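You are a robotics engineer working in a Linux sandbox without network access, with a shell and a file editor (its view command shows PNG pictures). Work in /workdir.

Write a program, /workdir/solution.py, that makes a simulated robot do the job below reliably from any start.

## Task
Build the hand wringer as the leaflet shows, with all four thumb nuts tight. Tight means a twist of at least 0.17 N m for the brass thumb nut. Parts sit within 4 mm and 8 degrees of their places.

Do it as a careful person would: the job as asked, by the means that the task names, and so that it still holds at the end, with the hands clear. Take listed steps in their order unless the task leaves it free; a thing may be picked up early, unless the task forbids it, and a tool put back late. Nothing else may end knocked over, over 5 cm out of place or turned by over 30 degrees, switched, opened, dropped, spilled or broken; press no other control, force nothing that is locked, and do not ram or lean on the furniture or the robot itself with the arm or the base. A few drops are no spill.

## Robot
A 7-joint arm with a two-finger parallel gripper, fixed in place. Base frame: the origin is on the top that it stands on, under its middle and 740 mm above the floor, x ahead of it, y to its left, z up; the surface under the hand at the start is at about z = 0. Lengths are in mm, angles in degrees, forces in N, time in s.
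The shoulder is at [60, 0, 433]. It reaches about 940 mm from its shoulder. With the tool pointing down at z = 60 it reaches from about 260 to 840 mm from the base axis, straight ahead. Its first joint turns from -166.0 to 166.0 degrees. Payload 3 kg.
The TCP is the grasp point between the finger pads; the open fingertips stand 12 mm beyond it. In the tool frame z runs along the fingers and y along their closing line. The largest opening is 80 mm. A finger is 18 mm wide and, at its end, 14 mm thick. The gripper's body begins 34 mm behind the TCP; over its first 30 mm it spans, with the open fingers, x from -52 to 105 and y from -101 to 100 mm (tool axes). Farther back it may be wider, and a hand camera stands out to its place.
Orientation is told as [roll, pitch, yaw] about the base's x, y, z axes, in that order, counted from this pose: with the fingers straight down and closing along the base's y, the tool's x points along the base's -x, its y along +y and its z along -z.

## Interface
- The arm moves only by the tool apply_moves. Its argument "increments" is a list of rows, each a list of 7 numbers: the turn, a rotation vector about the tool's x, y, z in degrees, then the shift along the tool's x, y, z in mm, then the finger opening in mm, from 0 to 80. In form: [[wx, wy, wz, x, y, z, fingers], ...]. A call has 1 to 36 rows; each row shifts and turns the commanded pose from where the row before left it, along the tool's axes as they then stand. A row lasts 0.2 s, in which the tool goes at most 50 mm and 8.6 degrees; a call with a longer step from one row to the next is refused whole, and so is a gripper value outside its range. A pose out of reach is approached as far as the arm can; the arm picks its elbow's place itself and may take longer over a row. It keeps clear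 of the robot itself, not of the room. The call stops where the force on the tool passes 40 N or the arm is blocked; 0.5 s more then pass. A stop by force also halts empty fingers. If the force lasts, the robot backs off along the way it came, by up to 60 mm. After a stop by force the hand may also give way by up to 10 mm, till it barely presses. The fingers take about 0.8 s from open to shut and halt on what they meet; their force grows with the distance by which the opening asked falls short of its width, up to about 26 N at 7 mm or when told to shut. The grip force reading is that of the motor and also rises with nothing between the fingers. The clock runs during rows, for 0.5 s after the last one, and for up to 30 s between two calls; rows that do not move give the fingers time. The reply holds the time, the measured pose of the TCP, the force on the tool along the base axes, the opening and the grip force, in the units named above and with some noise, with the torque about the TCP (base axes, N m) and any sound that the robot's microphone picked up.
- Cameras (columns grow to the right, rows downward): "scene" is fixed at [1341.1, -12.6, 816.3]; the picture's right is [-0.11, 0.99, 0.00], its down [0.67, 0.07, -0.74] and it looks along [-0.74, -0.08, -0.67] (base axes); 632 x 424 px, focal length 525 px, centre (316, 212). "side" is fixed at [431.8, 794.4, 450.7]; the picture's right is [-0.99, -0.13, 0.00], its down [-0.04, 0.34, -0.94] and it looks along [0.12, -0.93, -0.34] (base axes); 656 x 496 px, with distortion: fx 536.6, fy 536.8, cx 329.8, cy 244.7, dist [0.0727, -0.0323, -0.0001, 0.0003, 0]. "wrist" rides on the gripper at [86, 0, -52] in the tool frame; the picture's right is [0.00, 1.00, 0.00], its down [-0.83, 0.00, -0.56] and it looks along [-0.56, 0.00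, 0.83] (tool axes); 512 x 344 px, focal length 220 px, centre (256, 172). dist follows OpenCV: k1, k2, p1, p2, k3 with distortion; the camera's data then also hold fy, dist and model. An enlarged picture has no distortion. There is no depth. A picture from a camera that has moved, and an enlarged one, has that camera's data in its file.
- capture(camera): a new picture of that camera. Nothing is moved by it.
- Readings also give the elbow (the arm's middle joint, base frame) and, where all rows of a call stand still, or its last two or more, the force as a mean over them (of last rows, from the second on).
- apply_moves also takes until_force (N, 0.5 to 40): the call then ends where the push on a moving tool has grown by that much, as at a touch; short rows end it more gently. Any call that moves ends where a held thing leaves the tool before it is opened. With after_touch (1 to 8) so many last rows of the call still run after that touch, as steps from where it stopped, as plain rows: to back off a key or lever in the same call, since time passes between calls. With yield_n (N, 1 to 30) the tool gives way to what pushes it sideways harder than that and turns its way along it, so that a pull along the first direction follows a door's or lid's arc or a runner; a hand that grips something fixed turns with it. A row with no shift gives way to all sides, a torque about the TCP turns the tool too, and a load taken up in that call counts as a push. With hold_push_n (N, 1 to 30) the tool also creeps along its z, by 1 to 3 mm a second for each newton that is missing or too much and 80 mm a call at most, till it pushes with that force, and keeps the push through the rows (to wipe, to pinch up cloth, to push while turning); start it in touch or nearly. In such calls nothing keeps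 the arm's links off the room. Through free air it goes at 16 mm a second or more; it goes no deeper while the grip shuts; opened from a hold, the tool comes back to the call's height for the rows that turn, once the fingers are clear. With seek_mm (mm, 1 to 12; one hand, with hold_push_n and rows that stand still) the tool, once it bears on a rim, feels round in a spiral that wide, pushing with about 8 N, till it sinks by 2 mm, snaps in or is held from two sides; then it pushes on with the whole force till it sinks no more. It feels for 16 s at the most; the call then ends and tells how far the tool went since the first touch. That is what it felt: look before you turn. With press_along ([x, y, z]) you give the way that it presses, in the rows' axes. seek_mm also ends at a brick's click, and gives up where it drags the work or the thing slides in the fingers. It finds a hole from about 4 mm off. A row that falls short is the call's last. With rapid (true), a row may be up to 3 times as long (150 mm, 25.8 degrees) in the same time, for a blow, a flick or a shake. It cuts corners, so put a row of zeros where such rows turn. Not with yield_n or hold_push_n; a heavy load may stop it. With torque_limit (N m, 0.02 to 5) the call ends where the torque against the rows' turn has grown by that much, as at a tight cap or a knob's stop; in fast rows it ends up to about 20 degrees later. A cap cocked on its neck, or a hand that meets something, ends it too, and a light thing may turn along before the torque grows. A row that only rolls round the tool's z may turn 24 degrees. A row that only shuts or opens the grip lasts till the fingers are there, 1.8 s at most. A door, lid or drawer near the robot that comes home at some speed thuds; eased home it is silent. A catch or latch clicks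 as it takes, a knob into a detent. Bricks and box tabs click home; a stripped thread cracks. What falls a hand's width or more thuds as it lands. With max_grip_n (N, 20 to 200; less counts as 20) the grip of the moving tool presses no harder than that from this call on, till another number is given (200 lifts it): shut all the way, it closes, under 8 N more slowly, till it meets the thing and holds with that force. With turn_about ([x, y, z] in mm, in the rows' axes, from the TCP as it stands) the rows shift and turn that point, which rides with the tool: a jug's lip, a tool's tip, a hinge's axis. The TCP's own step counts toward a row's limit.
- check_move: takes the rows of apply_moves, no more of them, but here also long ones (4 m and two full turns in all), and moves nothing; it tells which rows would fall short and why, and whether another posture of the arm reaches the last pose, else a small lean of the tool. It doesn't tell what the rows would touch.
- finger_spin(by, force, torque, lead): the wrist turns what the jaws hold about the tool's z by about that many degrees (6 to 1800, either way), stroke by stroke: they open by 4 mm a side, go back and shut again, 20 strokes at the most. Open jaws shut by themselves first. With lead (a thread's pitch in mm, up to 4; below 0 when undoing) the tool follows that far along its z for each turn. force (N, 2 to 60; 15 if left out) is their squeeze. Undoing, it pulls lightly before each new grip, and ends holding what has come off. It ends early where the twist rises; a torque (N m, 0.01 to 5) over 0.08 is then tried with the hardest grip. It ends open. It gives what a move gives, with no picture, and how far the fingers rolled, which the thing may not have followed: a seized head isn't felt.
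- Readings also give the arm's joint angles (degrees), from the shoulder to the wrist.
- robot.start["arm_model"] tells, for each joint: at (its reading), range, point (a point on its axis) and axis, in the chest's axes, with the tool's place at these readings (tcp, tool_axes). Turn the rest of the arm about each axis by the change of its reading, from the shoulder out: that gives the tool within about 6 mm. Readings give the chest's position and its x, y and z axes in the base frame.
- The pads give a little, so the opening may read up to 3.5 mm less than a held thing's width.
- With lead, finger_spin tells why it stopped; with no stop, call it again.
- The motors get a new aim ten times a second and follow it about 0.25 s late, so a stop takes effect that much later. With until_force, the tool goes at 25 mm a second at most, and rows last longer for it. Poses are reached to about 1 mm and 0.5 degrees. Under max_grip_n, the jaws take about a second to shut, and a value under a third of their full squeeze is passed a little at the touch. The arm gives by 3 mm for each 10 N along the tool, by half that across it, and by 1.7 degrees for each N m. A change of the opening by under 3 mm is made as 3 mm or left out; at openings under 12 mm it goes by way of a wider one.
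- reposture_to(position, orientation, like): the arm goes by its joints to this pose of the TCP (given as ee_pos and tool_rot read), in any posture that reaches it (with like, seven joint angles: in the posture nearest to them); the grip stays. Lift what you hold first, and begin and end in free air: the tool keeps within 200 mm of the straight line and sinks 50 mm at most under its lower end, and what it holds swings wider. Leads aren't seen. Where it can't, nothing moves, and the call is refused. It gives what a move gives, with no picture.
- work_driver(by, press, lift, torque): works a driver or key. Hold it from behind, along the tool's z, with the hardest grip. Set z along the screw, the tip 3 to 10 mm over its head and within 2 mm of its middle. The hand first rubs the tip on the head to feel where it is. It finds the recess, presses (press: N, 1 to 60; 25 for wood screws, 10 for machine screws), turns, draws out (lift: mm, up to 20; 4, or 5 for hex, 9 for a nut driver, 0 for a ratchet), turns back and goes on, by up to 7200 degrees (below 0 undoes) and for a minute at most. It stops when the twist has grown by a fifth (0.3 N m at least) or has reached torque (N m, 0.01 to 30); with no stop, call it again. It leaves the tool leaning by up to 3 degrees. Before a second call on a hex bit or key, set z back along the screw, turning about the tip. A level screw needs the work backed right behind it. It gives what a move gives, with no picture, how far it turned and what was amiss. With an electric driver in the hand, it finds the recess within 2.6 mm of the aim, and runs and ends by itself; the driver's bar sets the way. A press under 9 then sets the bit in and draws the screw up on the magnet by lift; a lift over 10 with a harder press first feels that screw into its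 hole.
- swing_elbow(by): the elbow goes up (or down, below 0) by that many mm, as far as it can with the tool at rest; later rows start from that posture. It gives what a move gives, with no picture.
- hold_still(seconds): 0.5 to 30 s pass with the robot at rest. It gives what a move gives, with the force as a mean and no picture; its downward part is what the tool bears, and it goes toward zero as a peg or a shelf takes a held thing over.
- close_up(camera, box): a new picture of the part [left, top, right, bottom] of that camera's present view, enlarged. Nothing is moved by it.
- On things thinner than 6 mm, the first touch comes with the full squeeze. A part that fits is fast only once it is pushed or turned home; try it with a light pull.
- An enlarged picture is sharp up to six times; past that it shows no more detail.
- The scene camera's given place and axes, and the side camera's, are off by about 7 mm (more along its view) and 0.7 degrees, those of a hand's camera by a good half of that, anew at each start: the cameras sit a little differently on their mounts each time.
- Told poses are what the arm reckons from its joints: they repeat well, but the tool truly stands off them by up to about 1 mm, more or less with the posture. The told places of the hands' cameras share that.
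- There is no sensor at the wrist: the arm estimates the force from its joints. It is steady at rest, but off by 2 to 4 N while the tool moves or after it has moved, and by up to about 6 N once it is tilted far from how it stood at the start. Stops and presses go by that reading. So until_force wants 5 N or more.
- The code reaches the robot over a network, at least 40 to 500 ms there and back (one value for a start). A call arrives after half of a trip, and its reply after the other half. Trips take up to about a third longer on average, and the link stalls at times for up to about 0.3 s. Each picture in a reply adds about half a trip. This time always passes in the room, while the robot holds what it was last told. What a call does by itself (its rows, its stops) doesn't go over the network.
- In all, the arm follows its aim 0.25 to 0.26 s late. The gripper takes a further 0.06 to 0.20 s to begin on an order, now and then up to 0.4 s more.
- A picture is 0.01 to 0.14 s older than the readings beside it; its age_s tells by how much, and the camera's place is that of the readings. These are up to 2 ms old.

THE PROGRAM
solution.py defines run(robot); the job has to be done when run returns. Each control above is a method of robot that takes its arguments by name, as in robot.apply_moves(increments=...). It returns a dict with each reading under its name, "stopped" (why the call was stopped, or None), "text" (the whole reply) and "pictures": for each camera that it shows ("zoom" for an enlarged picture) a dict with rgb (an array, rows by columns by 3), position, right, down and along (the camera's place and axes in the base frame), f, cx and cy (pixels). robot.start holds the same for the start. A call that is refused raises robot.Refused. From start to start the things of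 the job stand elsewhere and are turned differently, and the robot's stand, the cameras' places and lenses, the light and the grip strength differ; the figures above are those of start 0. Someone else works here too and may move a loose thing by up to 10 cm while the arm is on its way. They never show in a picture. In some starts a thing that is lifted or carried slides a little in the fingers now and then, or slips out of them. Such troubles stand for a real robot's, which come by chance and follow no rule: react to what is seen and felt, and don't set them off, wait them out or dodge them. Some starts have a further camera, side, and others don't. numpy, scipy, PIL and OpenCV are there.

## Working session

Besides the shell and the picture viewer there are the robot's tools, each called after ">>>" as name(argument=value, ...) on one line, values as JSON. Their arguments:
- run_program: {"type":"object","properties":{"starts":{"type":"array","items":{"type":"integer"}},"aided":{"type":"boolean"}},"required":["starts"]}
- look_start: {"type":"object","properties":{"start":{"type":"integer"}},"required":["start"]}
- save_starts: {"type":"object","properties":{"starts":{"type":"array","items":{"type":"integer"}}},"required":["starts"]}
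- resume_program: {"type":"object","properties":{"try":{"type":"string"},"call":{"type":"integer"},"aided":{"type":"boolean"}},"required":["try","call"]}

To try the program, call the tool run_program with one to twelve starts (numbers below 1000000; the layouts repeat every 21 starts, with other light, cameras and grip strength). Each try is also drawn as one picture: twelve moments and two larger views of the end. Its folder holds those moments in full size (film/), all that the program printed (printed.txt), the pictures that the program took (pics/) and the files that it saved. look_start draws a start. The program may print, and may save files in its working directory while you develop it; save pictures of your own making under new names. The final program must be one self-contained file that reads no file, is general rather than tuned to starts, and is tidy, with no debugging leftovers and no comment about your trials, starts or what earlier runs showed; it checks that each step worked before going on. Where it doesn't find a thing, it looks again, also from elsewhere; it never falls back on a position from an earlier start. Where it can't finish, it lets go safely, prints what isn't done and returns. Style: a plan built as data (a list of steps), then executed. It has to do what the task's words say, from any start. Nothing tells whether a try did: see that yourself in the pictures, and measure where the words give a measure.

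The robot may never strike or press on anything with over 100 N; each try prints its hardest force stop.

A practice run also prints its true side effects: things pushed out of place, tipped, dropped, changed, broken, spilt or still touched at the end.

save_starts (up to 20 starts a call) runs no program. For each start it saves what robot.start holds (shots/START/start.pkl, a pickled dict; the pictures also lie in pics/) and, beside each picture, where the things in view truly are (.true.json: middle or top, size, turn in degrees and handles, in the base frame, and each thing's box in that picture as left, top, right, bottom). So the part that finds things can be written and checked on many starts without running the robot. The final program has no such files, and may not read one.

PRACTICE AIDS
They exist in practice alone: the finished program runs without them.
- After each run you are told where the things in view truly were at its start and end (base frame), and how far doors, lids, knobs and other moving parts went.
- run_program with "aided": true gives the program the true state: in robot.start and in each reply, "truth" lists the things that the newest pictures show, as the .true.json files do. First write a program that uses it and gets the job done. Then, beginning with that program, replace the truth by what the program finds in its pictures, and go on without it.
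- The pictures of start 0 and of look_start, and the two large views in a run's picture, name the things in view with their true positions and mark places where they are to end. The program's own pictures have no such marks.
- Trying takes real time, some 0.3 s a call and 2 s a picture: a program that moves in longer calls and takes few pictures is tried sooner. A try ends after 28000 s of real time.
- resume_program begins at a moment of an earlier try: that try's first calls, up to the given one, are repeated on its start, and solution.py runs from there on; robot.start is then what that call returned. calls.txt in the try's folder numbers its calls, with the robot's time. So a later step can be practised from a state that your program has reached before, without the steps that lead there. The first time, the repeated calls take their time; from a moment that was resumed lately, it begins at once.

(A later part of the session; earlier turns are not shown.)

View /workdir/v/m.png

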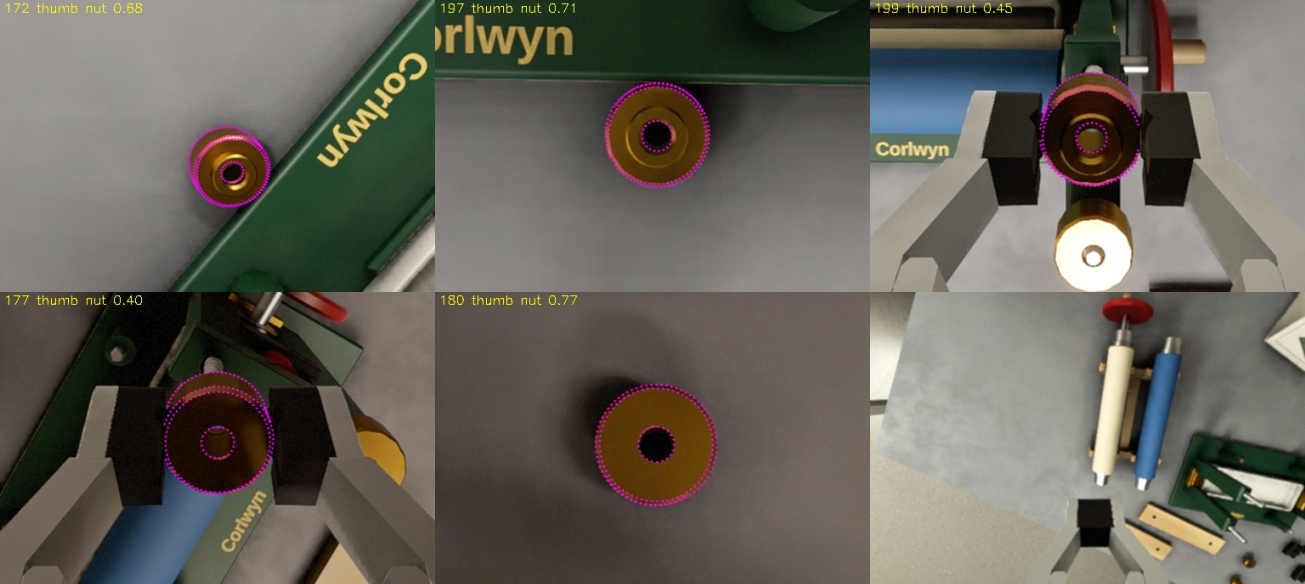

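```bash
cd /workdir && ls && wc -l src/*.py && cat src/10_geometry.py src/20_parts.py
```

```text
__pycache__
ba1.py
c1.py
c2.py
dbg.py
debug.py
dev.py
e1.py
e2.py
e3.py
e4.py
e5.py
e6.py
e7.py
e8.py
e9.py
f1.py
f2.py
f3.py
f4.py
f5.py
f6.py
f7.py
f8.py
geo.py
grid.py
kin.py
leaf.pkl
lib0.py
mk.sh
mkp.sh
mont.py
pics
probe.py
runs
shots
showlog.py
solution.py
src
src_bak1
src_bak2
src_bak3
src_bak4
start0
t1.py
t2.py
t3.py
t4.py
t5.py
t6.py
t7.py
t8.py
t9.py
t_v.py
tmp_run.py
tr.py
v
  243 src/10_geometry.py
  244 src/20_parts.py
  223 src/30_vision.py
  272 src/40_arm.py
  244 src/50_eyes.py
  246 src/60_plan.py
  422 src/70_job.py
 1894 total
"""Builds the hand wringer that the leaflet shows.

Every part is a small model of boxes and rods. The models are fitted to the wrist camera's pictures to
find the parts, on the table and in the jaws, and they keep the arm's moves clear of everything.
"""
import collections
import contextlib
import functools
import itertools
from dataclasses import dataclass
from typing import NamedTuple

import cv2
import numpy as np
from scipy.optimize import least_squares
from scipy.spatial import ConvexHull
from scipy.spatial.transform import Rotation

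# ---------------------------------------------------------------- poses (4 x 4, mm and degrees)

X, Y, Z = np.eye(3)
DOWN = np.diag([-1.0, 1.0, -1.0])


def unit(vector):
    return vector / np.linalg.norm(vector)


def spin(vector):
    """The rotation matrix of a rotation vector in degrees."""
    return cv2.Rodrigues(np.radians(np.asarray(vector, float)))[0]


def spin_of(matrix):
    return Rotation.from_matrix(matrix[:3, :3]).as_rotvec(degrees=True)


def pose(at=(0, 0, 0), turn=None):
    T = np.eye(4)
    T[:3, 3] = at
    if turn is not None:
        T[:3, :3] = turn
    return T


def flat(x, y, z=0.0, yaw=0.0):
    return pose((x, y, z), spin(yaw * Z))


def twist(v):
    return pose(v[:3], spin(v[3:6]))


def inverse(T):
    return pose(-T[:3, :3].T @ T[:3, 3], T[:3, :3].T)


def carry(T, points):
    return np.asarray(points, float) @ T[:3, :3].T + T[:3, 3]


def shifted(T, by):
    return pose(T[:3, 3] + by, T[:3, :3])


def yaw_of(T):
    return np.degrees(np.arctan2(T[1, 0], T[0, 0]))


def levelled(T, z):
    return flat(T[0, 3], T[1, 3], z, yaw_of(T))


def wrap(angle, period=360.0):
    return (angle + period / 2) % period - period / 2


def apart(A, B):
    """The distance and the angle between two poses."""
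    return np.linalg.norm(A[:3, 3] - B[:3, 3]), np.linalg.norm(spin_of(inverse(A) @ B))


def between(A, B, share):
    return pose(A[:3, 3] + share * (B[:3, 3] - A[:3, 3]), A[:3, :3] @ spin(share * spin_of(inverse(A) @ B)))


class Shape:
    """A body made of boxes and rods, with the edges that a camera can see on it."""

    def __init__(self, step=1.5):
        self.step = step
        self.boxes, self.rods, self.outlined = [], [], []
        self.points, self.tangents = np.zeros((0, 3)), np.zeros((0, 3))

    def _add(self, points, tangents):
        self.points = np.vstack([self.points, points])
        self.tangents = np.vstack([self.tangents, np.broadcast_to(tangents, points.shape)])

    def _along(self, a, b):
        length = np.linalg.norm(b - a)
        count = int(np.clip(length / self.step, 1, 10 + length / (4 * self.step)))
        return a + np.outer((np.arange(count) + 0.75) / (count + 0.5), b - a), (b - a) / length

    def line(self, a, b):
        self._add(*self._along(np.array(a, float), np.array(b, float)))

    def rectangle(self, x0, x1, y0, y1, z):
        corners = [(x0, y0, z), (x1, y0, z), (x1, y1, z), (x0, y1, z)]
        for k in range(4):
            self.line(corners[k - 1], corners[k])

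    def circle(self, centre, radius, axis=2):
        angle = np.linspace(0, 2 * np.pi, max(16, int(2 * np.pi * radius / self.step)), endpoint=False)
        u, v = np.eye(3)[(axis + 1) % 3], np.eye(3)[(axis + 2) % 3]
        cos, sin = np.cos(angle)[:, None], np.sin(angle)[:, None]
        self._add(np.array(centre) + radius * (cos * u + sin * v), cos * v - sin * u)

    def box(self, xs, ys, zs, top=False, uprights=False):
        self.boxes.append(np.sort([xs, ys, zs], axis=1).T.astype(float))
        if top:
            self.rectangle(*xs, *ys, zs[1])
        if uprights:
            for x in xs:
                for y in ys:
                    self.line((x, y, zs[0]), (x, y, zs[1]))

    def bar(self, xs, ys, zs, inset, drop):
        """A box whose upper and lower edges are chamfered."""
        (x0, x1), (y0, y1) = sorted(xs), sorted(ys)
        self.box(xs, ys, (zs[0] + drop, zs[1] - drop), top=True, uprights=True)
        self.box((x0 + inset, x1 - inset), (y0 + inset, y1 - inset), zs, top=True)
        self.rectangle(x0, x1, y0, y1, zs[0] + drop)

    def rod(self, start, axis, length, radius, outline=True):
        """A cylinder that runs from start along one of the body's axes."""
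        rod = (np.array(start, float) + min(length, 0) * np.eye(3)[axis], axis, abs(length), radius)
        self.rods.append(rod)
        if outline:
            self.outlined.append(rod)

    def skin(self):
        """Points spread over the body's surfaces."""
        def spread(low, high):
            return np.linspace(low, high, int(np.clip((high - low) / 3.5 + 2, 2, 36)))

        points = []
        for low, high in self.boxes:
            grid = np.stack(np.meshgrid(*map(spread, low, high)), -1).reshape(-1, 3)
            points.append(grid[((grid == low) | (grid == high)).any(1)])
        for start, axis, length, radius in self.rods:
            u, v, w = np.roll(np.eye(3), -axis - 1, 0)
            angle = spread(0, 2 * np.pi * radius)[:, None] / radius
            ring = radius * (np.cos(angle) * u + np.sin(angle) * v)
            points += [start + ring + h * w for h in spread(0, length)]
            points += [start + ring / 2 + h * w for h in (0, length)]
        return np.vstack(points)

    def hull(self):
        """The points at which the body stands out farthest."""
        return self.skin[ConvexHull(self.skin).vertices]

    def core(self):
        """Points inside the body."""
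        points = np.random.default_rng(0).uniform(self.corners[0], self.corners[-1], (6000, 3))
        return points[self.distance(points) < -1][:400]

    def corners(self):
        """The corners of the box round the whole body."""
        return np.array(list(itertools.product(*zip(self.skin.min(0), self.skin.max(0)))))

    def edges(self, eye):
        """Edge points and their directions, with the outlines of the rods as seen from eye."""
        points, tangents = [self.points], [self.tangents]
        for start, axis, length, radius in self.outlined:
            e = np.eye(3)[axis]
            u = (eye - start) * (1 - e)
            distance = max(np.linalg.norm(u), 1e-6)
            cos = min(radius / distance, 1.0)
            for side in (-1, 1):
                a = start + radius / distance * (cos * u + side * np.sqrt(1 - cos * cos) * np.cross(e, u))
                line, tangent = self._along(a, a + length * e)
                points.append(line)
                tangents.append(np.broadcast_to(tangent, line.shape))
        return np.vstack(points), np.vstack(tangents)

    def hides(self, points, eye, slack=0.25):
        """Which of the points this body covers, seen from eye; both in the body's frame."""
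        way = eye - points
        way = np.where(np.abs(way) < 1e-9, 1e-9, way)
        hidden = np.zeros(len(points), bool)
        for low, high in self.boxes:
            a, b = (low + slack - points) / way, (high - slack - points) / way
            hidden |= np.maximum(np.minimum(a, b).max(1), 0) < np.minimum(np.maximum(a, b).min(1), 1)
        for start, axis, length, radius in self.rods:
            across = np.arange(3) != axis
            p, w = (points - start)[:, across], way[:, across]
            ww, pw = (w * w).sum(1), (p * w).sum(1)
            square = pw * pw - ww * ((p * p).sum(1) - (radius - slack) ** 2)
            root = np.sqrt(np.maximum(square, 0))
            a = (start[axis] + slack - points[:, axis]) / way[:, axis]
            b = a + (length - 2 * slack) / way[:, axis]
            enter = np.maximum(np.maximum(np.minimum(a, b), (-pw - root) / ww), 0)
            hidden |= (square > 0) & (enter < np.minimum(np.minimum(np.maximum(a, b), (root - pw) / ww), 1))
        return hidden

    def solids(self):
        """Boxes and rods alike: the order of their axes, their middles, their half sizes and their radii."""
        solids = [((0, 1, 2), (low + high) / 2, (high - low) / 2, 0) for low, high in self.boxes]
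        for start, axis, length, radius in self.rods:
            order = np.roll((0, 1, 2), -axis - 1)
            solids.append((order, start[order] + length / 2 * Z, length / 2 * Z, radius))
        order, *sizes = map(np.array, zip(*solids))
        return order.T, *(size.T[..., None].astype(np.float32) for size in sizes)

    def distance(self, points):
        """The signed distance of each point from the body."""
        def join(a, b):
            return np.sqrt(np.maximum(a, 0) ** 2 + np.maximum(b, 0) ** 2) + np.minimum(np.maximum(a, b), 0)

        order, middles, halves, radii = self.solids
        u, v, w = np.abs(points.T.astype(np.float32)[order] - middles) - halves
        return join(join(u, v) - radii, w).min(0)

    def patches(self):
        """The skin in patches that reach 14 mm from their middles: the middles, and the patch of each point."""
        cells, patch = np.unique(np.round(self.skin / 16), axis=0, return_inverse=True)
        return 16 * cells, patch.ravel()

    def gap(self, other, place, most):
        """How far another body at this place in the body's frame keeps from it, up to most."""
        corners = carry(place, other.corners)
        if (corners.max(0) < self.corners[0] - most).any() or (corners.min(0) > self.corners[-1] + most).any():
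            return most
        middles, patch = other.patches
        rough = self.distance(carry(place, middles))
        near = rough - 14 < min(most, rough.min() + 14)
        return self.distance(carry(place, other.skin[near[patch]])).min(initial=most)


# ---------------------------------------------------------------- the parts, the hand and the furniture

SIDES = (-1, 1)
STUD_TOP = 150.0
ROLLER_PITCH = 72.0


def frame_shape():
    s = Shape(2.0)
    s.box((-132, 132), (-75, 75), (0, 8))
    s.box((-130, 130), (-73, 73), (8, 10))
    s.rectangle(-131.7, 131.7, -74.7, 74.7, 8.6)
    for a in SIDES:
        s.box((a * 105, a * 119), (-12.4, 12.4), (10, 20), top=True)
        s.line((a * 105, -34, 10), (a * 105, 34, 10))
        s.box((-40, 40), (a * 28.5, a * 32.5), (10, 14))
        s.box((a * 92.5, a * 96.5), (-15, 15), (10, 14))
        for b in SIDES:
            s.box((a * 105, a * 119), (b * 12.4, b * 34), (10, 122), top=True, uprights=True)
            s.box((a * 106.7, a * 117.3), (b * 14.1, b * 32.3), (121, 125.2), top=True)
            s.rod((a * 112, b * 25, 125.2), 2, 22.8, 3.0)
            s.rod((a * 112, b * 25, 147), 2, 3, 2.0, outline=False)
            s.circle((a * 112, b * 25, STUD_TOP), 2.0)
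            s.rod((a * 70, b * 54, 10), 2, 38, 8.1)
            s.circle((a * 70, b * 54, 48), 8.1)
            s.rod((a * 70, b * 54, 48), 2, 7, 3.5)
            s.rod((a * 70, b * 54, 54), 2, 3, 2.6, outline=False)
            s.circle((a * 70, b * 54, 57), 2.6)
    return s


def tray_shape():
    s = Shape(2.0)
    s.box((-90, 90), (-26, 26), (0, 3))
    for a in SIDES:
        s.box((a * 89, a * 92), (-26, 26), (1.5, 13))
        s.box((-90, 90), (a * 25, a * 28), (1.5, 13))
        for x, y, z in ((91.7, 27.7, 13.3), (89.2, 25.2, 13.6), (91.7, 27.7, 1.0)):
            s.line((a * x, -21, z), (a * x, 21, z))
            s.line((-85, a * y, z), (85, a * y, z))
    return s


def block_shape(upper):
    s = Shape(1.0)
    s.bar((-7.45, 7.45), (-12, 12), (0, 14), 0.45, 0.7)
    for a in SIDES:
        s.bar((a * 7.45, a * 11.4), (-17, 17), (3, 14) if upper else (0, 11), 0.45, 0.7)
    if upper:
        s.rod((0, 0, 14), 2, 6.5, 2.95)
        s.circle((0, 0, 22), 2.25)
    return s


def roller_shape(crank):
    s = Shape(2.0)
    s.rod((-96, 0, 0), 0, 192, 18)
    for a in SIDES:
        s.circle((a * 96, 0, 0), 18, axis=0)
        for start, end, radius in ((97, 104, 14), (104, 118.5, 12)):
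            s.rod((a * start, 0, 0), 0, a * (end - start), radius)
            s.circle((a * end, 0, 0), radius, axis=0)
    if crank:
        s.rod((119, 0, 0), 0, 21, 5)
        s.rod((142, 0, 0), 0, 4, 36)
        s.rod((148, 0, -26), 0, 28, 7, outline=False)
        for x, radius in ((140, 34), (142, 36), (146, 36)):
            s.circle((x, 0, 0), radius, axis=0)
    return s


def ring_shape(radius, height, chamfer, hole, hub=0):
    s = Shape(1.0)
    s.rod((0, 0, hub + chamfer), 2, height - hub - 2 * chamfer, radius)
    s.rod((0, 0, hub), 2, height - hub, radius - chamfer, outline=False)
    s.rod((0, 0, 0), 2, height, 6.5, outline=False)
    for r, z in ((radius, hub + chamfer), (radius, height - chamfer), (radius - chamfer, height), (hole, height)):
        s.circle((0, 0, z), r)
    return s


def plate_shape(x, y, holes, radius):
    s = Shape(1.5)
    s.box((-x, x), (-y, y), (0.3, 9.9), top=True, uprights=True)
    s.rectangle(-x, x, -y, y, 0.3)
    for a in SIDES:
        s.circle((*(a * np.array(holes)), 10), radius)
    return s


def rack_shape():
    s = Shape()
    s.box((-64, 64), (-8, 8), (0, 12))
    for a in SIDES:
        s.box((a * 64, a * 76), (-62, 62), (0, 22))
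        for y in (-62, -17, 10, 55):
            s.box((a * 64, a * 76), (y, y + 7), (22, 35))
    return s


def leaflet_shape():
    """A leaning sheet on a prop; y runs back from its lower edge."""
    s = Shape(5.0)
    corners = [(-210, 0, 2), (210, 0, 2), (210, 151, 263), (-210, 151, 263)]
    for k in range(4):
        s.line(corners[k - 1], corners[k])
    for y in range(0, 150, 10):
        s.box((-210, 210), (y + 10, y + 22), (1.74 * y, 1.74 * y + 17))
    s.box((-210, 210), (163, 165), (0, 260))
    return s


def stand_shape():
    """The robot's own foot and column."""
    s = Shape()
    s.box((-190, 149), (-130, 216), (66, 101))
    s.box((-100, 132), (-95, 95), (101, 125))
    for x, z, length, radius in ((0, 0, 12, 122), (0, 12, 54, 110), (60, 101, 140, 84), (60, 241, 260, 70)):
        s.rod((x, 0, z), 2, length, radius, outline=False)
    return s


def shoulder_shape():
    """The room in which the robot's shoulder turns."""
    s = Shape()
    s.rod((60, 0, 365), 2, 160, 125, outline=False)
    return s


@functools.cache
def hand_shape(opening, whole=True):
    """The gripper in the tool's frame: its fingers alone, or whole with the camera and the wrist."""
    s = Shape()
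    for a in SIDES:
        for inner, outer, z0, z1 in ((0, 14, -6, 12), (8, 18, -10, -5), (10, 21, -14, -10), (12, 24, -18, -14),
                                     (14, 26.5, -34, -18)):
            s.box((-9, 9), (a * (opening / 2 + inner), a * (opening / 2 + outer)), (z0, z1))
    if whole:
        for xs, half, zs in (((-19, 19), 101, (-48, -34)), ((-25, 25), 103, (-140, -48)), ((-32, 32), 35, (-100, -62)),
                             ((-53, -31), 17, (-93, -42)), ((24, 80), 8, (-106, -68)),
                             ((74, 106), 16, (-64, -43)), ((78, 118), 16, (-90, -58))):
            s.box(xs, (-half, half), zs)
        s.rod((0, 0, -100), 2, -180, 50, outline=False)
    return s


@dataclass(eq=False)
class Grip:
    """The tool's pose in a part's frame, and the same without its roll about the part's x."""
    tool: np.ndarray
    upright: np.ndarray
    width: float
    pitch: float
    cost: float


def grips(width, yaws, tips, pitches=(0, 15, -15, 30, 40, 47, 52), shifts=(0,), rolls=(0,), cost=0.0):
    """Ways to hold a part, the first of each choice being the best.

    The finger tips stand at the height tips; pitch raises the camera's side, and shift moves the
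    jaws toward that side.
    """
    found = []
    for yaw, pitch, shift, roll in itertools.product(yaws, pitches, shifts, rolls):
        height = tips + 12 * np.cos(np.radians(pitch)) + 9 * abs(np.sin(np.radians(pitch)))
        tool = flat(0, 0, 0, yaw) @ pose((-shift, 0, height), DOWN @ spin(pitch * Y))
        found.append(Grip(twist((0, 0, 0, roll, 0, 0)) @ tool, tool, width, pitch,
                          cost + abs(pitch - pitches[0]) + abs(shift - shifts[0]) + 2 * abs(roll)))
    return found


@dataclass(eq=False)
class Kind:
    """period is the turn after which a part looks the same (0 if round); it lies at the height rest."""
    name: str
    shape: Shape
    colour: tuple = ()
    period: float = 180
    grips: tuple = ()
    rest: float = 0.0

    @property
    def size(self):
        return np.ptp(self.shape.corners, axis=0).max()


# Colours beside the table's: the ranges of log(red / green), log(green / blue) and log(green).
GREEN = ((-3, -0.15), (0.02, 1), (-3, 0.3))
BLUE = ((-3, -0.2), (-2, -0.12), (-2, 0.5))
RED = ((0.55, 3), (-0.4, 0.4), (-3, 0.5))
BRASS = ((-0.1, 0.55), (0.42, 3), (-2, 2))
BLACK = ((-0.13, 0.13), (-0.15, 0.2), (-4, -0.55))
WOOD = ((0.01, 0.25), (0.13, 0.42), (-0.1, 1))
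PALE = ((-0.09, 0.1), (-0.1, 0.26), (0.18, 2))
GLARE = 238  # the red and the green of brass that mirrors a lamp

ALONG, ACROSS, ROUND = (0, 180), (90, -90), range(0, 360, 15)
LEANS = (0, 6, -6, 11, -11)

FRAME = Kind("frame", frame_shape(), GREEN)
RACK = Kind("rack", rack_shape())
LEAFLET = Kind("leaflet", leaflet_shape(), PALE, 360)
STAND = Kind("stand", stand_shape())
TRAY = Kind("drip tray", tray_shape(), PALE, 180, grips(56, ALONG, 4.5, (20, 30, 10, 42), (0, 10, 27, -15, -28, -45, -65)))
LOWER_BLOCK = Kind("lower block", block_shape(False), BRASS, 180,
                   grips(22.8, ACROSS, 2.5) + grips(34, ALONG, 2.5, cost=20))
UPPER_BLOCK = Kind("upper block", block_shape(True), BLACK, 180,
                   grips(22.8, ACROSS, 6.5) + grips(34, ALONG, 4.5, cost=20))
CRANK_ROLLER = Kind("crank roller", roller_shape(True), PALE, 360,
                    grips(36, (180,), -10, (25, 12, 35), (18, 3, 33), LEANS)
                    + grips(36, (0,), -10, (25, 12, 35), (-18, -3, -33), LEANS), 40)
TOP_ROLLER = Kind("top roller", roller_shape(False), BLUE, 180, grips(36, ALONG, -10, (25, 12, 35), (13, 26, -8, -22), LEANS), 40)
BUFFER = Kind("rubber buffer", ring_shape(9.48, 16, 1.2, 4.46), RED, 0, grips(19, ROUND, 3.5))
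YOKE = Kind("yoke", plate_shape(8.85, 35.9, (0, 25), 3.7), GREEN, 180,
            grips(18, ACROSS, 2.5) + grips(18, ACROSS, 2.5, shifts=(24, -24), cost=60) + grips(72, ALONG, 2.5, cost=60))
NUT = Kind("thumb nut", ring_shape(11.8, 14, 0.8, 3.45, hub=4), BRASS, 0, grips(23.5, ROUND, 3.5))
BOARD = Kind("feed board", plate_shape(94.8, 18.85, (70, 0), 4.1), WOOD, 180,
             grips(38, ALONG, 3.5, (0, 15), (0, 15, -15, 35, -35)))
ROLLERS = (CRANK_ROLLER, TOP_ROLLER)
HAULS = grips(36, ALONG, -10, (0, 20, -15, 35), (0, 25, -25, 48, -48, 89, -89), (0, 7, -7, 14, -14))  # on the top roller, to draw the rack


@dataclass(eq=False)
class Thing:
    """A thing at its place; seat is its place on the frame, once it is built in."""
    kind: Kind
    place: np.ndarray
    seat: np.ndarray = None


@dataclass
class Load:
    """A thing in the jaws, its pose in the tool's frame, and where it lay."""
    thing: Thing
    in_hand: np.ndarray
    grip: Grip = None
    origin: np.ndarray = None
    setbacks: int = 0


class Setback(Exception):
    """A step went otherwise than planned."""
```

```bash
cd /workdir && cat src/30_vision.py src/40_arm.py
```

```text
# ---------------------------------------------------------------- fitting shapes to pictures

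def in_sight(points, eye, bodies):
    """Which of the points none of the bodies (shapes and their places) hides from the eye."""
    seen = np.ones(len(points), bool)
    for shape, place in bodies:
        into = inverse(place)
        local, local_eye = carry(into, points), carry(into, eye)
        near = seen & ((np.maximum(local, local_eye) > shape.corners[0]) & (np.minimum(local, local_eye) < shape.corners[-1])).all(1)
        if near.any():
            seen[near] = ~shape.hides(local[near], local_eye)
    return seen


class View:
    """A picture and its camera; mount is the correction to the camera's told place.

    table holds the table's hues. fill tells for each pixel how much it looks like what is sought, and covers are
    the bodies that may hide that.
    """

    def __init__(self, picture, mount=np.eye(4)):
        self.rgb = np.asarray(picture["rgb"])
        self.f, self.centre = picture["f"], np.array([picture["cx"], picture["cy"]]) - 0.5
        axes = np.array([picture["right"], picture["down"], picture["along"]], float).T
        self.told = pose(picture["position"], Rotation.from_matrix(axes).as_matrix())
        self.camera = self.told @ mount
        self.size = np.array(self.rgb.shape[1::-1])
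        self.tone = cv2.GaussianBlur(np.sqrt(self.rgb.astype(np.float32) + 6), (0, 0), 0.8)
        self.grain = 1.5 * np.median(np.linalg.norm(self.tone[:, 2:] - self.tone[:, :-2], axis=2)) / 2 + 0.02
        self.table, self.fill, self.covers = None, None, []

    def pixels(self, points):
        """Pixels of points given in the camera's frame."""
        return self.centre + self.f * points[..., :2] / np.maximum(points[..., 2:], 1.0)

    def project(self, points):
        return self.pixels(carry(inverse(self.camera), points))

    def on_level(self, pixels, z):
        """Where the rays through these pixels meet the level z."""
        flat_rays = (np.asarray(pixels, float) - self.centre) / self.f
        rays = np.concatenate([flat_rays, np.ones_like(flat_rays[..., :1])], -1) @ self.camera[:3, :3].T
        return self.camera[:3, 3] + rays * (z - self.camera[2, 3]) / np.minimum(rays[..., 2:], -1e-3)

    def inside(self, pixels, margin=0):
        return ((pixels >= margin) & (pixels <= self.size - 1 - margin)).all(-1)

    def hues(self):
        """log(red / green), log(green / blue) and log(green) of each pixel."""
        red, green, blue = cv2.split(np.log(cv2.GaussianBlur(self.rgb.astype(np.float32), (0, 0), 0.7) + 8))
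        return cv2.merge([red - green, green - blue, green])

    def gauge(self, table, bodies):
        """Finds how light the table, which has about these hues, is round each pixel; the bodies are left out."""
        pixels = np.stack(np.meshgrid(*(np.arange(4, n, 8) for n in self.size)), -1)
        hues, free = self.hues[4::8, 4::8], np.ones(self.rgb.shape[:2], bool)
        for shape, place in bodies:
            free &= ~self.silhouette(shape, place, 3)
        free = free[4::8, 4::8] & (np.abs(hues[..., :2] - table[:2]) < 0.08).all(-1)
        nodes, samples = self.on_level(pixels[1::4, 1::4], 0), self.on_level(pixels[free], 0)
        lights = np.r_[hues[free][:, 2], table[2]]
        near = np.linalg.norm(nodes[..., None, :] - samples, axis=-1) < 100
        order = np.argsort(lights)
        sums = np.concatenate([near, np.full((*near.shape[:2], 1), 12)], -1)[..., order].cumsum(-1)
        light = lights[order][(sums < sums[..., -1:] / 2).sum(-1)].astype(np.float32)
        self.table = np.dstack(np.broadcast_arrays(*table[:2], cv2.resize(light, self.size.tolist()))).astype(np.float32)

    def likeness(self, colour):
        """How much each pixel looks like a colour, from 0 to 1."""
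        (low, high), hues = np.array(colour, np.float32).T, self.hues - self.table
        like = np.clip(0.5 + (np.minimum(hues - low, high - hues) / np.float32([0.06, 0.06, 0.2])).min(2), 0, 1)
        if colour is BRASS:
            like[self.rgb[..., :2].min(2) > GLARE] = 1
        return like

    def shows(self, points):
        """Which of the points are in the picture and not covered."""
        return self.inside(self.project(points)) & in_sight(points, self.camera[:3, 3], self.covers)

    def sample(self, image, pixels):
        pixels = pixels.astype(np.float32)
        return cv2.remap(image, pixels[..., 0], pixels[..., 1], cv2.INTER_LINEAR, borderMode=cv2.BORDER_REPLICATE)

    def cover(self, bodies):
        """Names the bodies (shapes and their places) that may hide what is looked for."""
        self.covers = []
        for shape, place in bodies:
            pixels = self.project(carry(place, shape.corners))
            if (pixels.max(0) > 0).all() and (pixels.min(0) < self.size).all():
                self.covers.append((shape, place))

    def outline(self, shape, to_camera, margin=3):
        """The edge points of a shape that are in sight, their pixels and the edges' normals there."""
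        eye = inverse(to_camera)[:3, 3]
        points, tangents = shape.edges(eye)
        seen = carry(to_camera, points)
        pixels = self.pixels(seen)
        along = self.pixels(carry(to_camera, points + 0.1 * tangents)) - pixels
        length = np.linalg.norm(along, axis=1)
        keep = self.inside(pixels, margin) & (seen[:, 2] > 20) & (length > 0.02 * self.f / np.abs(seen[:, 2]))
        keep[keep] = ~shape.hides(points[keep], eye)
        keep[keep] = in_sight(carry(self.camera, seen[keep]), self.camera[:3, 3], self.covers)
        along = along[keep] / length[keep, None]
        return points[keep], pixels[keep], np.stack([-along[:, 1], along[:, 0]], 1)

    def profiles(self, pixels, normals, reach):
        """How sharply the picture changes across each edge point, from -reach to reach pixels beside it."""
        steps = np.arange(-reach - 1, reach + 2)[None, :, None]
        along = np.stack([normals[:, 1], -normals[:, 0]], 1)
        strip = sum(self.sample(self.tone, (pixels + k * along)[:, None] + steps * normals[:, None]) for k in (-1.5, 0, 1.5))
        return np.linalg.norm(strip[:, 2:] - strip[:, :-2], axis=2) / (6 * self.grain)

    def outward(self, shape, to_camera, points, pixels, normals):
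        """For the edge points on a shape's silhouette, which way of the normal leads off it (1 or -1); else 0."""
        back, aside = inverse(to_camera), 0.9 * normals / carry(to_camera, points)[:, 2:]
        rays = np.vstack([(pixels - self.centre) / self.f + side * aside for side in SIDES])
        hit = shape.hides(carry(back, 2000 * np.c_[rays, np.ones(len(rays))]), back[:3, 3], 0).reshape(2, -1)
        return hit[0].astype(int) - hit[1]

    def ridges(self, pixels, normals, outward, reach):
        """The candidates for an edge beside each point: their offsets and their weights, from 0 to 1.

        A silhouette edge counts little where the sought colour lies outside it.
        """
        g = self.profiles(pixels, normals, reach + 3)
        left, middle, right = g[:, 2:-4], g[:, 3:-3], g[:, 4:-2]
        peak = (middle >= left) & (middle > right)
        offsets = np.arange(-reach, reach + 1) + peak * 0.5 * (right - left) / np.maximum(2 * middle - left - right, 1e-6)
        height = np.maximum(middle - 0.7 * np.minimum(g[:, :-6], g[:, 6:]), 0) ** 2
        fill = self.sample(self.fill, pixels[:, None] + np.arange(-reach - 3, reach + 4)[None, :, None] * normals[:, None])
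        wrong = np.maximum(outward[:, None] * (fill[:, 6:] - fill[:, :-6]), 0)
        return offsets, peak * height / (height + 4.0) * (1 - 0.95 * wrong)

    def edge_maps(self, scale):
        """For each of eight directions, how much like an edge across it the picture is, shrunk by scale."""
        tone = cv2.resize(self.tone, None, fx=1 / scale, fy=1 / scale, interpolation=cv2.INTER_AREA)
        gx, gy = (cv2.Sobel(tone, cv2.CV_32F, *order, scale=1 / 8) for order in ((1, 0), (0, 1)))
        slopes = np.array([np.linalg.norm(gx * np.cos(a) + gy * np.sin(a), axis=2) for a in np.arange(8) * np.pi / 8])
        square = np.maximum(slopes - 1.5 * np.roll(slopes, 4, 0), 0) ** 2
        maps = (square / (square + max(0.25, 2 * self.grain / scale) ** 2)).astype(np.float32)
        return np.pad([cv2.GaussianBlur(m, (0, 0), 0.7) for m in maps], ((0, 0), (1, 1), (1, 1)))

    def silhouette(self, shape, place, margin=0):
        """Which pixels the hull of a shape takes up, widened by margin pixels."""
        mask = np.zeros(self.rgb.shape[:2], np.uint8)
        outline = cv2.convexHull(np.clip(self.project(carry(place, shape.hull)), -5000, 5000).astype(np.int32))
        cv2.fillPoly(mask, [outline], 1)
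        cv2.polylines(mask, [outline], True, 1, 2 * margin + 1)
        return mask > 0


def grid(spans, step):
    """All shifts up to the spans, step apart."""
    return np.stack(np.meshgrid(*(step * np.arange(-int(s / step), int(s / step) + 1) for s in spans)), -1).reshape(-1, len(spans))


def search(shape, view, places, shifts, step, keep=5):
    """The places, each moved by any of the shifts (step mm apart), at which the shape best fits edges and colour."""
    into = inverse(view.camera)
    per_mm = view.f / carry(into, places[0][:3, 3])[2]
    scale = max(1.0, 0.6 * step * per_mm)
    maps = view.edge_maps(scale)
    limit = np.array(maps.shape[:0:-1]) - 1
    moves = (shifts @ into[:3, :3].T).astype(np.float32)[:, None]
    found = []
    for place in places:
        outline = view.outline(shape, into @ place, margin=-len(view.rgb) / 2)
        count = len(outline[0])
        if count < 8:
            continue
        points, pixels, normals = (part[np.linspace(0, count - 1, min(count, 140)).astype(int)] for part in outline)
        outward = view.outward(shape, into @ place, points, pixels, normals)
        bins = np.round(np.arctan2(normals[:, 1], normals[:, 0]) * 8 / np.pi).astype(int) % 8
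        pixels = view.pixels(carry(into @ place, points).astype(np.float32) + moves)
        cells = np.clip((pixels + 0.5) / scale + 1, 0, limit).astype(int)
        scores = maps[bins, cells[..., 1], cells[..., 0]].mean(1)
        scores += view.sample(view.fill, view.pixels(carry(into @ place, shape.core[:60]).astype(np.float32) + moves)).mean(1) / 2
        off = outward[:, None] * normals * (1 + 0.6 * step * per_mm)
        scores += (view.sample(view.fill, pixels - off) - view.sample(view.fill, pixels + off)).sum(1) / (np.abs(outward).sum() + 5) / 2
        found += [(scores[k], shifted(place, shifts[k])) for k in np.argsort(scores)[-12:]]
    best = []
    for _, place in sorted(found, key=lambda pair: -pair[0]):
        if len(best) < keep and all(np.abs(carry(place - other, shape.corners)).max() > 1.6 * step for other in best):
            best.append(place)
    return best


def adjust(shape, views, to_camera, sigma, reach, start=0.0):
    """Finds the parameters x, near 0 as sigma tells, with which the shape lies on the edges in the views.

    to_camera(x, k) gives the shape's pose in the camera of view k; at x = start it is up to reach mm off.
    Returns x and the share of the shape's edges that were found.
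    """
    sigma = np.asarray(sigma, float)
    x = np.zeros(len(sigma)) + start
    found = count = 0
    for blur in np.r_[reach / 2 * 0.65 ** np.arange(7), 0, 0]:
        normal, pull = np.diag(1 / sigma ** 2), -x / sigma ** 2
        found = count = 0
        for k, view in enumerate(views):
            into = to_camera(x, k)
            points, pixels, normals = view.outline(shape, into)
            if len(points) < 4:
                continue
            width = np.clip(blur * view.f / carry(into, points)[:, 2], 0.9, 12)
            outward = view.outward(shape, into, points, pixels, normals)
            offsets, weights = view.ridges(pixels, normals, outward, int(2.5 * width.max()) + 1)
            found += (weights * (np.abs(offsets) < 1.5)).max(1).sum()
            count += len(points)
            weights = weights * np.exp(-0.5 * (offsets / width[:, None]) ** 2)
            total = weights.sum(1)
            miss = (weights * offsets).sum(1) / (total + 1e-6)
            trust = total / (total + 0.3) / (1.0 + width) ** 2
            J = np.stack([((view.pixels(carry(to_camera(x + step, k), points)) - pixels) * normals).sum(1) * 100
                          for step in 0.01 * np.eye(len(x))], 1)
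            normal += J.T @ (J * trust[:, None])
            pull += J.T @ (miss * trust)
        x += np.linalg.solve(normal, pull)
    return x, found / (count + 10)


# ---------------------------------------------------------------- the arm

class Arm:
    """The arm's kinematics, its readings and its moves; aim is the pose that it was last told."""

    def __init__(self, robot):
        self.robot = robot
        model, start = robot.start["arm_model"], robot.start
        chest = pose(start["chest position"], np.array(start["chest axes"], float).T)
        self.at, self.points = np.array(model["at"], float), carry(chest, model["point"])
        self.axes = np.array(model["axis"], float) @ chest[:3, :3].T
        self.axes /= np.linalg.norm(self.axes, axis=1, keepdims=True)
        self.end = chest @ pose(model["tcp"], Rotation.from_matrix(np.array(model["tool_axes"], float).T).as_matrix())
        self.low, self.high = np.array(model["range"], float).T + [[2], [-2]]
        self.low[3], self.low[4], self.high[4] = 35, -100, 100
        self.opening = 80.0
        self.read(start)

    def read(self, reply, aim=None):
        self.tool = pose(reply["ee_pos"], Rotation.from_euler("xyz", reply["tool_rot"], degrees=True).as_matrix() @ DOWN)
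        self.joints, self.width = np.array(reply["joint angles"], float), reply["width"]
        self.aim = self.tool if aim is None or reply["stopped"] or apart(aim, self.tool)[0] > 10 else aim
        self.reply, self.at_rest = reply, False
        return reply["stopped"]

    def forward(self, joints):
        """The tool's pose at these joint angles, and a point and the direction of each joint's axis."""
        turn, shift = np.eye(3), np.zeros(3)
        points, axes = np.zeros((7, 3)), np.zeros((7, 3))
        for k in range(7):
            points[k], axes[k] = turn @ self.points[k] + shift, turn @ self.axes[k]
            turn = turn @ spin(self.axes[k] * (joints[k] - self.at[k]))
            shift = points[k] - turn @ self.points[k]
        return pose(shift, turn) @ self.end, points, axes

    def solve(self, goal, joints):
        """Joint angles near the given ones that reach the goal with the elbow upright, or None."""
        def error(q):
            tool, points, axes = self.forward(q)
            turn = cv2.Rodrigues(goal[:3, :3] @ tool[:3, :3].T)[0].ravel()
            jacobian = np.radians(np.vstack([np.cross(axes, tool[:3, 3] - points).T, 300 * axes.T]))
            return np.r_[goal[:3, 3] - tool[:3, 3], 300 * turn], jacobian

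        q, damping, stiffness = np.clip(joints, self.low, self.high), 0.3, np.array([1, 1, 1, 1, 4, 1, 1.0])
        q[0], q[2] = q[0] + q[2] * np.cos(np.radians(q[1])), 0
        miss, jacobian = error(q)
        for _ in range(40):
            if miss @ miss < 0.01:
                return q
            free = np.array([1, 1, 0, 1, 1, 1, 1.0])
            for _ in range(3):
                J = jacobian * free
                step = np.linalg.solve(J.T @ J + np.diag(damping * stiffness), J.T @ miss)
                stuck = ((q <= self.low) & (step < 0)) | ((q >= self.high) & (step > 0))
                if not stuck.any():
                    break
                free[stuck] = 0
            trial = np.clip(q + step * min(1, 25 / (np.abs(step).max() + 1e-9)), self.low, self.high)
            new_miss, new_jacobian = error(trial)
            if new_miss @ new_miss < 0.99 * miss @ miss:
                q, miss, jacobian, damping = trial, new_miss, new_jacobian, max(damping / 4, 1e-3)
            elif damping > 100:
                break
            else:
                damping *= 20
        return None

    def posture(self, goal):
        """Joint angles that reach the goal with the elbow upright, or None."""
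        wrist = carry(goal, (0, 0, -207)) - self.points[0]
        bearing = np.degrees(np.arctan2(wrist[1], wrist[0]))
        middle = (self.low[6] + self.high[6]) / 2
        roll = middle + wrap(bearing - np.degrees(np.arctan2(-goal[0, 1], goal[1, 1])) - middle)
        return self.solve(goal, np.array([bearing, 25, 0, 115, 0, 40, roll]))

    def at_ease(self, joints):
        """Whether every joint has some play left."""
        return np.minimum(joints - self.low, self.high - joints).min() > 5

    def balls(self, joints):
        """The centres of balls of LINK_RADIUS that cover the elbow and the forearm."""
        _, points, axes = self.forward(joints)
        forearm = [points[4] - along * axes[4] for along in (0, 70, 140, 210, 280)]
        return np.array([points[3], points[5] + 55 * axes[5], points[5] - 55 * axes[5], *forearm])

    def height(self, joints):
        """How high the elbow or the forearm stands."""
        return self.balls(joints)[:, 2].max()

    def slide(self, goal, mm=40.0, opening=None, **options):
        """Moves the tool straight to the goal, mm a row; returns why it was stopped, if it was."""
        self.opening = self.opening if opening is None else float(opening)
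        distance, angle = apart(self.aim, goal)
        count = int(max(distance / mm, angle / min(8, mm / 3))) + 1
        poses = [between(self.aim, goal, k / count) for k in range(count + 1)]
        steps = [inverse(a) @ b for a, b in zip(poses, poses[1:])]
        rows = [[*spin_of(step).tolist(), *step[:3, 3].tolist(), self.opening] for step in steps]
        for k in range(0, count, 36):
            if self.read(self.robot.apply_moves(increments=rows[k:k + 36], **options), poses[min(k + 36, count)]):
                break
        return self.reply["stopped"]

    def swing(self, joints):
        """Moves to a posture by the joints; returns why it was stopped, if it was."""
        goal = self.forward(joints)[0]
        angles = Rotation.from_matrix(goal[:3, :3] @ DOWN).as_euler("xyz", degrees=True)
        try:
            return self.read(self.robot.reposture_to(position=goal[:3, 3].tolist(), orientation=angles.tolist(),
                                                     like=joints.tolist()), goal)
        except self.robot.Refused as refusal:
            return str(refusal)

    def seek(self):
        """Feels round for a hole below, pressing lightly, and sinks into it."""
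        self.read(self.robot.apply_moves(increments=[[0, 0, 0, 0, 0, 0, self.opening]] * 5, hold_push_n=8, seek_mm=5,
                                         press_along=(-self.tool[2, :3]).tolist()))

    def roll(self, *strokes):
        """Rolls the tool about its z, for each stroke by so many degrees with the jaws at its opening."""
        rows = []
        for degrees, self.opening in strokes:
            count, still = int(abs(degrees) / 23.5) + 1, [0, 0, 0, 0, 0, 0, self.opening]
            rows += [still] + [[0, 0, degrees / count, 0, 0, 0, self.opening]] * count + [still] * 2
        return self.read(self.robot.apply_moves(increments=rows), self.aim @ flat(0, 0, 0, sum(s[0] for s in strokes)))

    def resists(self, torque):
        """Shuts the jaws and rolls the tool a little; tells whether this torque stopped it at once."""
        self.jaws(0)
        self.settle()
        start = self.tool
        stopped = self.read(self.robot.apply_moves(increments=[[0, 0, 3, 0, 0, 0, 0]] * 8, torque_limit=torque))
        return bool(stopped) and apart(start, self.tool)[1] < 10

    def settle(self):
        if not self.at_rest:
            self.read(self.robot.hold_still(seconds=0.5), self.aim)
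            self.at_rest = True

    def jaws(self, opening):
        self.opening = float(opening)
        self.read(self.robot.apply_moves(increments=[[0, 0, 0, 0, 0, 0, self.opening]]), self.aim)


# ---------------------------------------------------------------- what stands where, and ways between

LINK_RADIUS = 66.0
HEADROOM = 785.0  # the elbow stays this low, for the shelf over the bench
WALL = 260.0


class Scene:
    """The things that are known, and how far the arm keeps from them."""

    def __init__(self, arm, things):
        self.arm, self.things = arm, list(things)

    def all_of(self, kind):
        return [thing for thing in self.things if thing.kind is kind]

    @property
    def frame(self):
        return self.all_of(FRAME)[0]

    def loose(self, kind):
        return [thing for thing in self.all_of(kind) if thing.seat is None]

    def add(self, thing):
        """Notes a thing; the rack lies under the two rollers, with its y toward the top roller."""
        self.things.append(thing)
        rollers = [roller for kind in ROLLERS for roller in self.loose(kind)]
        if len(rollers) == 2 and not self.all_of(RACK):
            crank, top = (roller.place for roller in rollers)
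            side = np.sign((inverse(top) @ crank)[1, 3])
            self.things.append(Thing(RACK, levelled(top @ flat(0, side * ROLLER_PITCH / 2, 0, 90 + 90 * side), 0)))

    def riders(self):
        """The rack and the rollers on it."""
        return [*self.all_of(RACK), *self.loose(TOP_ROLLER), *self.loose(CRANK_ROLLER)]

    def move(self, thing, place):
        """Notes a new place of a thing, and of what lies on it or under it."""
        motion, riders = place @ inverse(thing.place), self.riders()
        for other in riders if thing in riders else [thing]:
            other.place = motion @ other.place

    def move_frame(self, place):
        self.frame.place = place
        for thing in self.things:
            if thing.seat is not None:
                thing.place = place @ thing.seat

    def gap(self, shape, place, skip=(), table=True):
        """How far a body keeps from the things and from the table, up to 30 mm."""
        gap = min(30.0, carry(place, shape.hull)[:, 2].min()) if table else 30.0
        into = inverse(place)
        for thing in self.things:
            if thing not in skip and gap > -1:
                gap = shape.gap(thing.kind.shape, into @ thing.place, gap)
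        return gap

    def elbow_room(self, joints):
        """How far the elbow and the forearm keep from the stand, the leaflet and the wall behind it."""
        balls = self.arm.balls(joints)
        gaps = [STAND.shape.distance(balls[1:5]).min() + 12]
        for leaflet in self.all_of(LEAFLET):
            points = carry(inverse(leaflet.place), balls)
            gaps += [LEAFLET.shape.distance(points).min(), WALL - points[:, 1].max()]
        return min(gaps) - LINK_RADIUS

    def clearance(self, joints, opening, load=None):
        """How far the arm, the hand and the load keep from everything."""
        tool, skip = self.arm.forward(joints)[0], [load.thing] if load else []
        gap = min(self.elbow_room(joints), self.gap(hand_shape(round(opening)), tool, skip))
        return min(gap, self.gap(load.thing.kind.shape, tool @ load.in_hand, skip)) if load else gap

    def climb(self, joints, height, room):
        """Postures on a way of straight lines from this one up to the height, or None; room tells a posture's clearance."""
        arm = self.arm
        tool = arm.forward(joints)[0]
        outward = unit((tool[:3, 3] - arm.points[0]) * (1, 1, 0))
        rise, wanted = (height - tool[2, 3]) * Z, min(10, room(joints) - 1)
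        bends = [(), (rise / 3,), (rise * 2 / 3,), (-60 * tool[:3, 2],), (40 * outward,), (80 * outward,)]
        for bend, out in itertools.product(bends, (0, 40, 80, 130)):
            if bend and bend[0] @ outward > out + 1:
                continue
            corners, postures = [tool, *(shifted(tool, shift) for shift in (*bend, rise + out * outward))], [joints]
            for a, b in zip(corners, corners[1:]):
                count, q = int(apart(a, b)[0] / 12) + 1, postures[-1]
                for k in range(count):
                    q = arm.solve(between(a, b, (k + 1) / count), q)
                    if q is None or room(q) < wanted:
                        break
                else:
                    postures.append(q)
                    continue
                break
            else:
                return postures
        return None

    def route(self, goal, opening, load=None):
        """A way to the goal posture: postures to slide up through, and postures to swing to and slide down through."""
        arm = self.arm

        def room(joints):
            return self.clearance(joints, opening, load)

        @functools.cache
        def column(end, height):
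            joints = (arm.joints, goal)[end]
            if not height:
                return [joints] if room(joints) > 14 else None
            return self.climb(joints, height, room) if arm.forward(joints)[0][2, 3] < height - 20 else None

        def swing_is_free(a, b):
            floor = min(arm.forward(a)[0][2, 3], arm.forward(b)[0][2, 3]) - 40
            count = int(np.abs((b - a) * (1, 1, 1, 1, 0.6, 0.6, 0.4)).max() / 1.5) + 2
            ends = np.array([room(a), room(b)])
            for share in sorted(np.arange(1, count) / count, key=lambda s: abs(s - 0.5)):
                joints = a + share * (b - a)
                wanted = min(22, (ends - 2 + count * np.array([share, 1 - share])).min())
                if arm.forward(joints)[0][2, 3] < floor or arm.height(joints) > HEADROOM + 4 or room(joints) < wanted:
                    return False
            return True

        for heights in sorted(itertools.product((0, 215, 290, 370), repeat=2), key=lambda pair: (max(pair), sum(pair))):
            up, down = column(0, heights[0]), column(1, heights[1])
            if up and down and swing_is_free(up[-1], down[-1]):
                return up[1:], down[::-1]
        return None
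```

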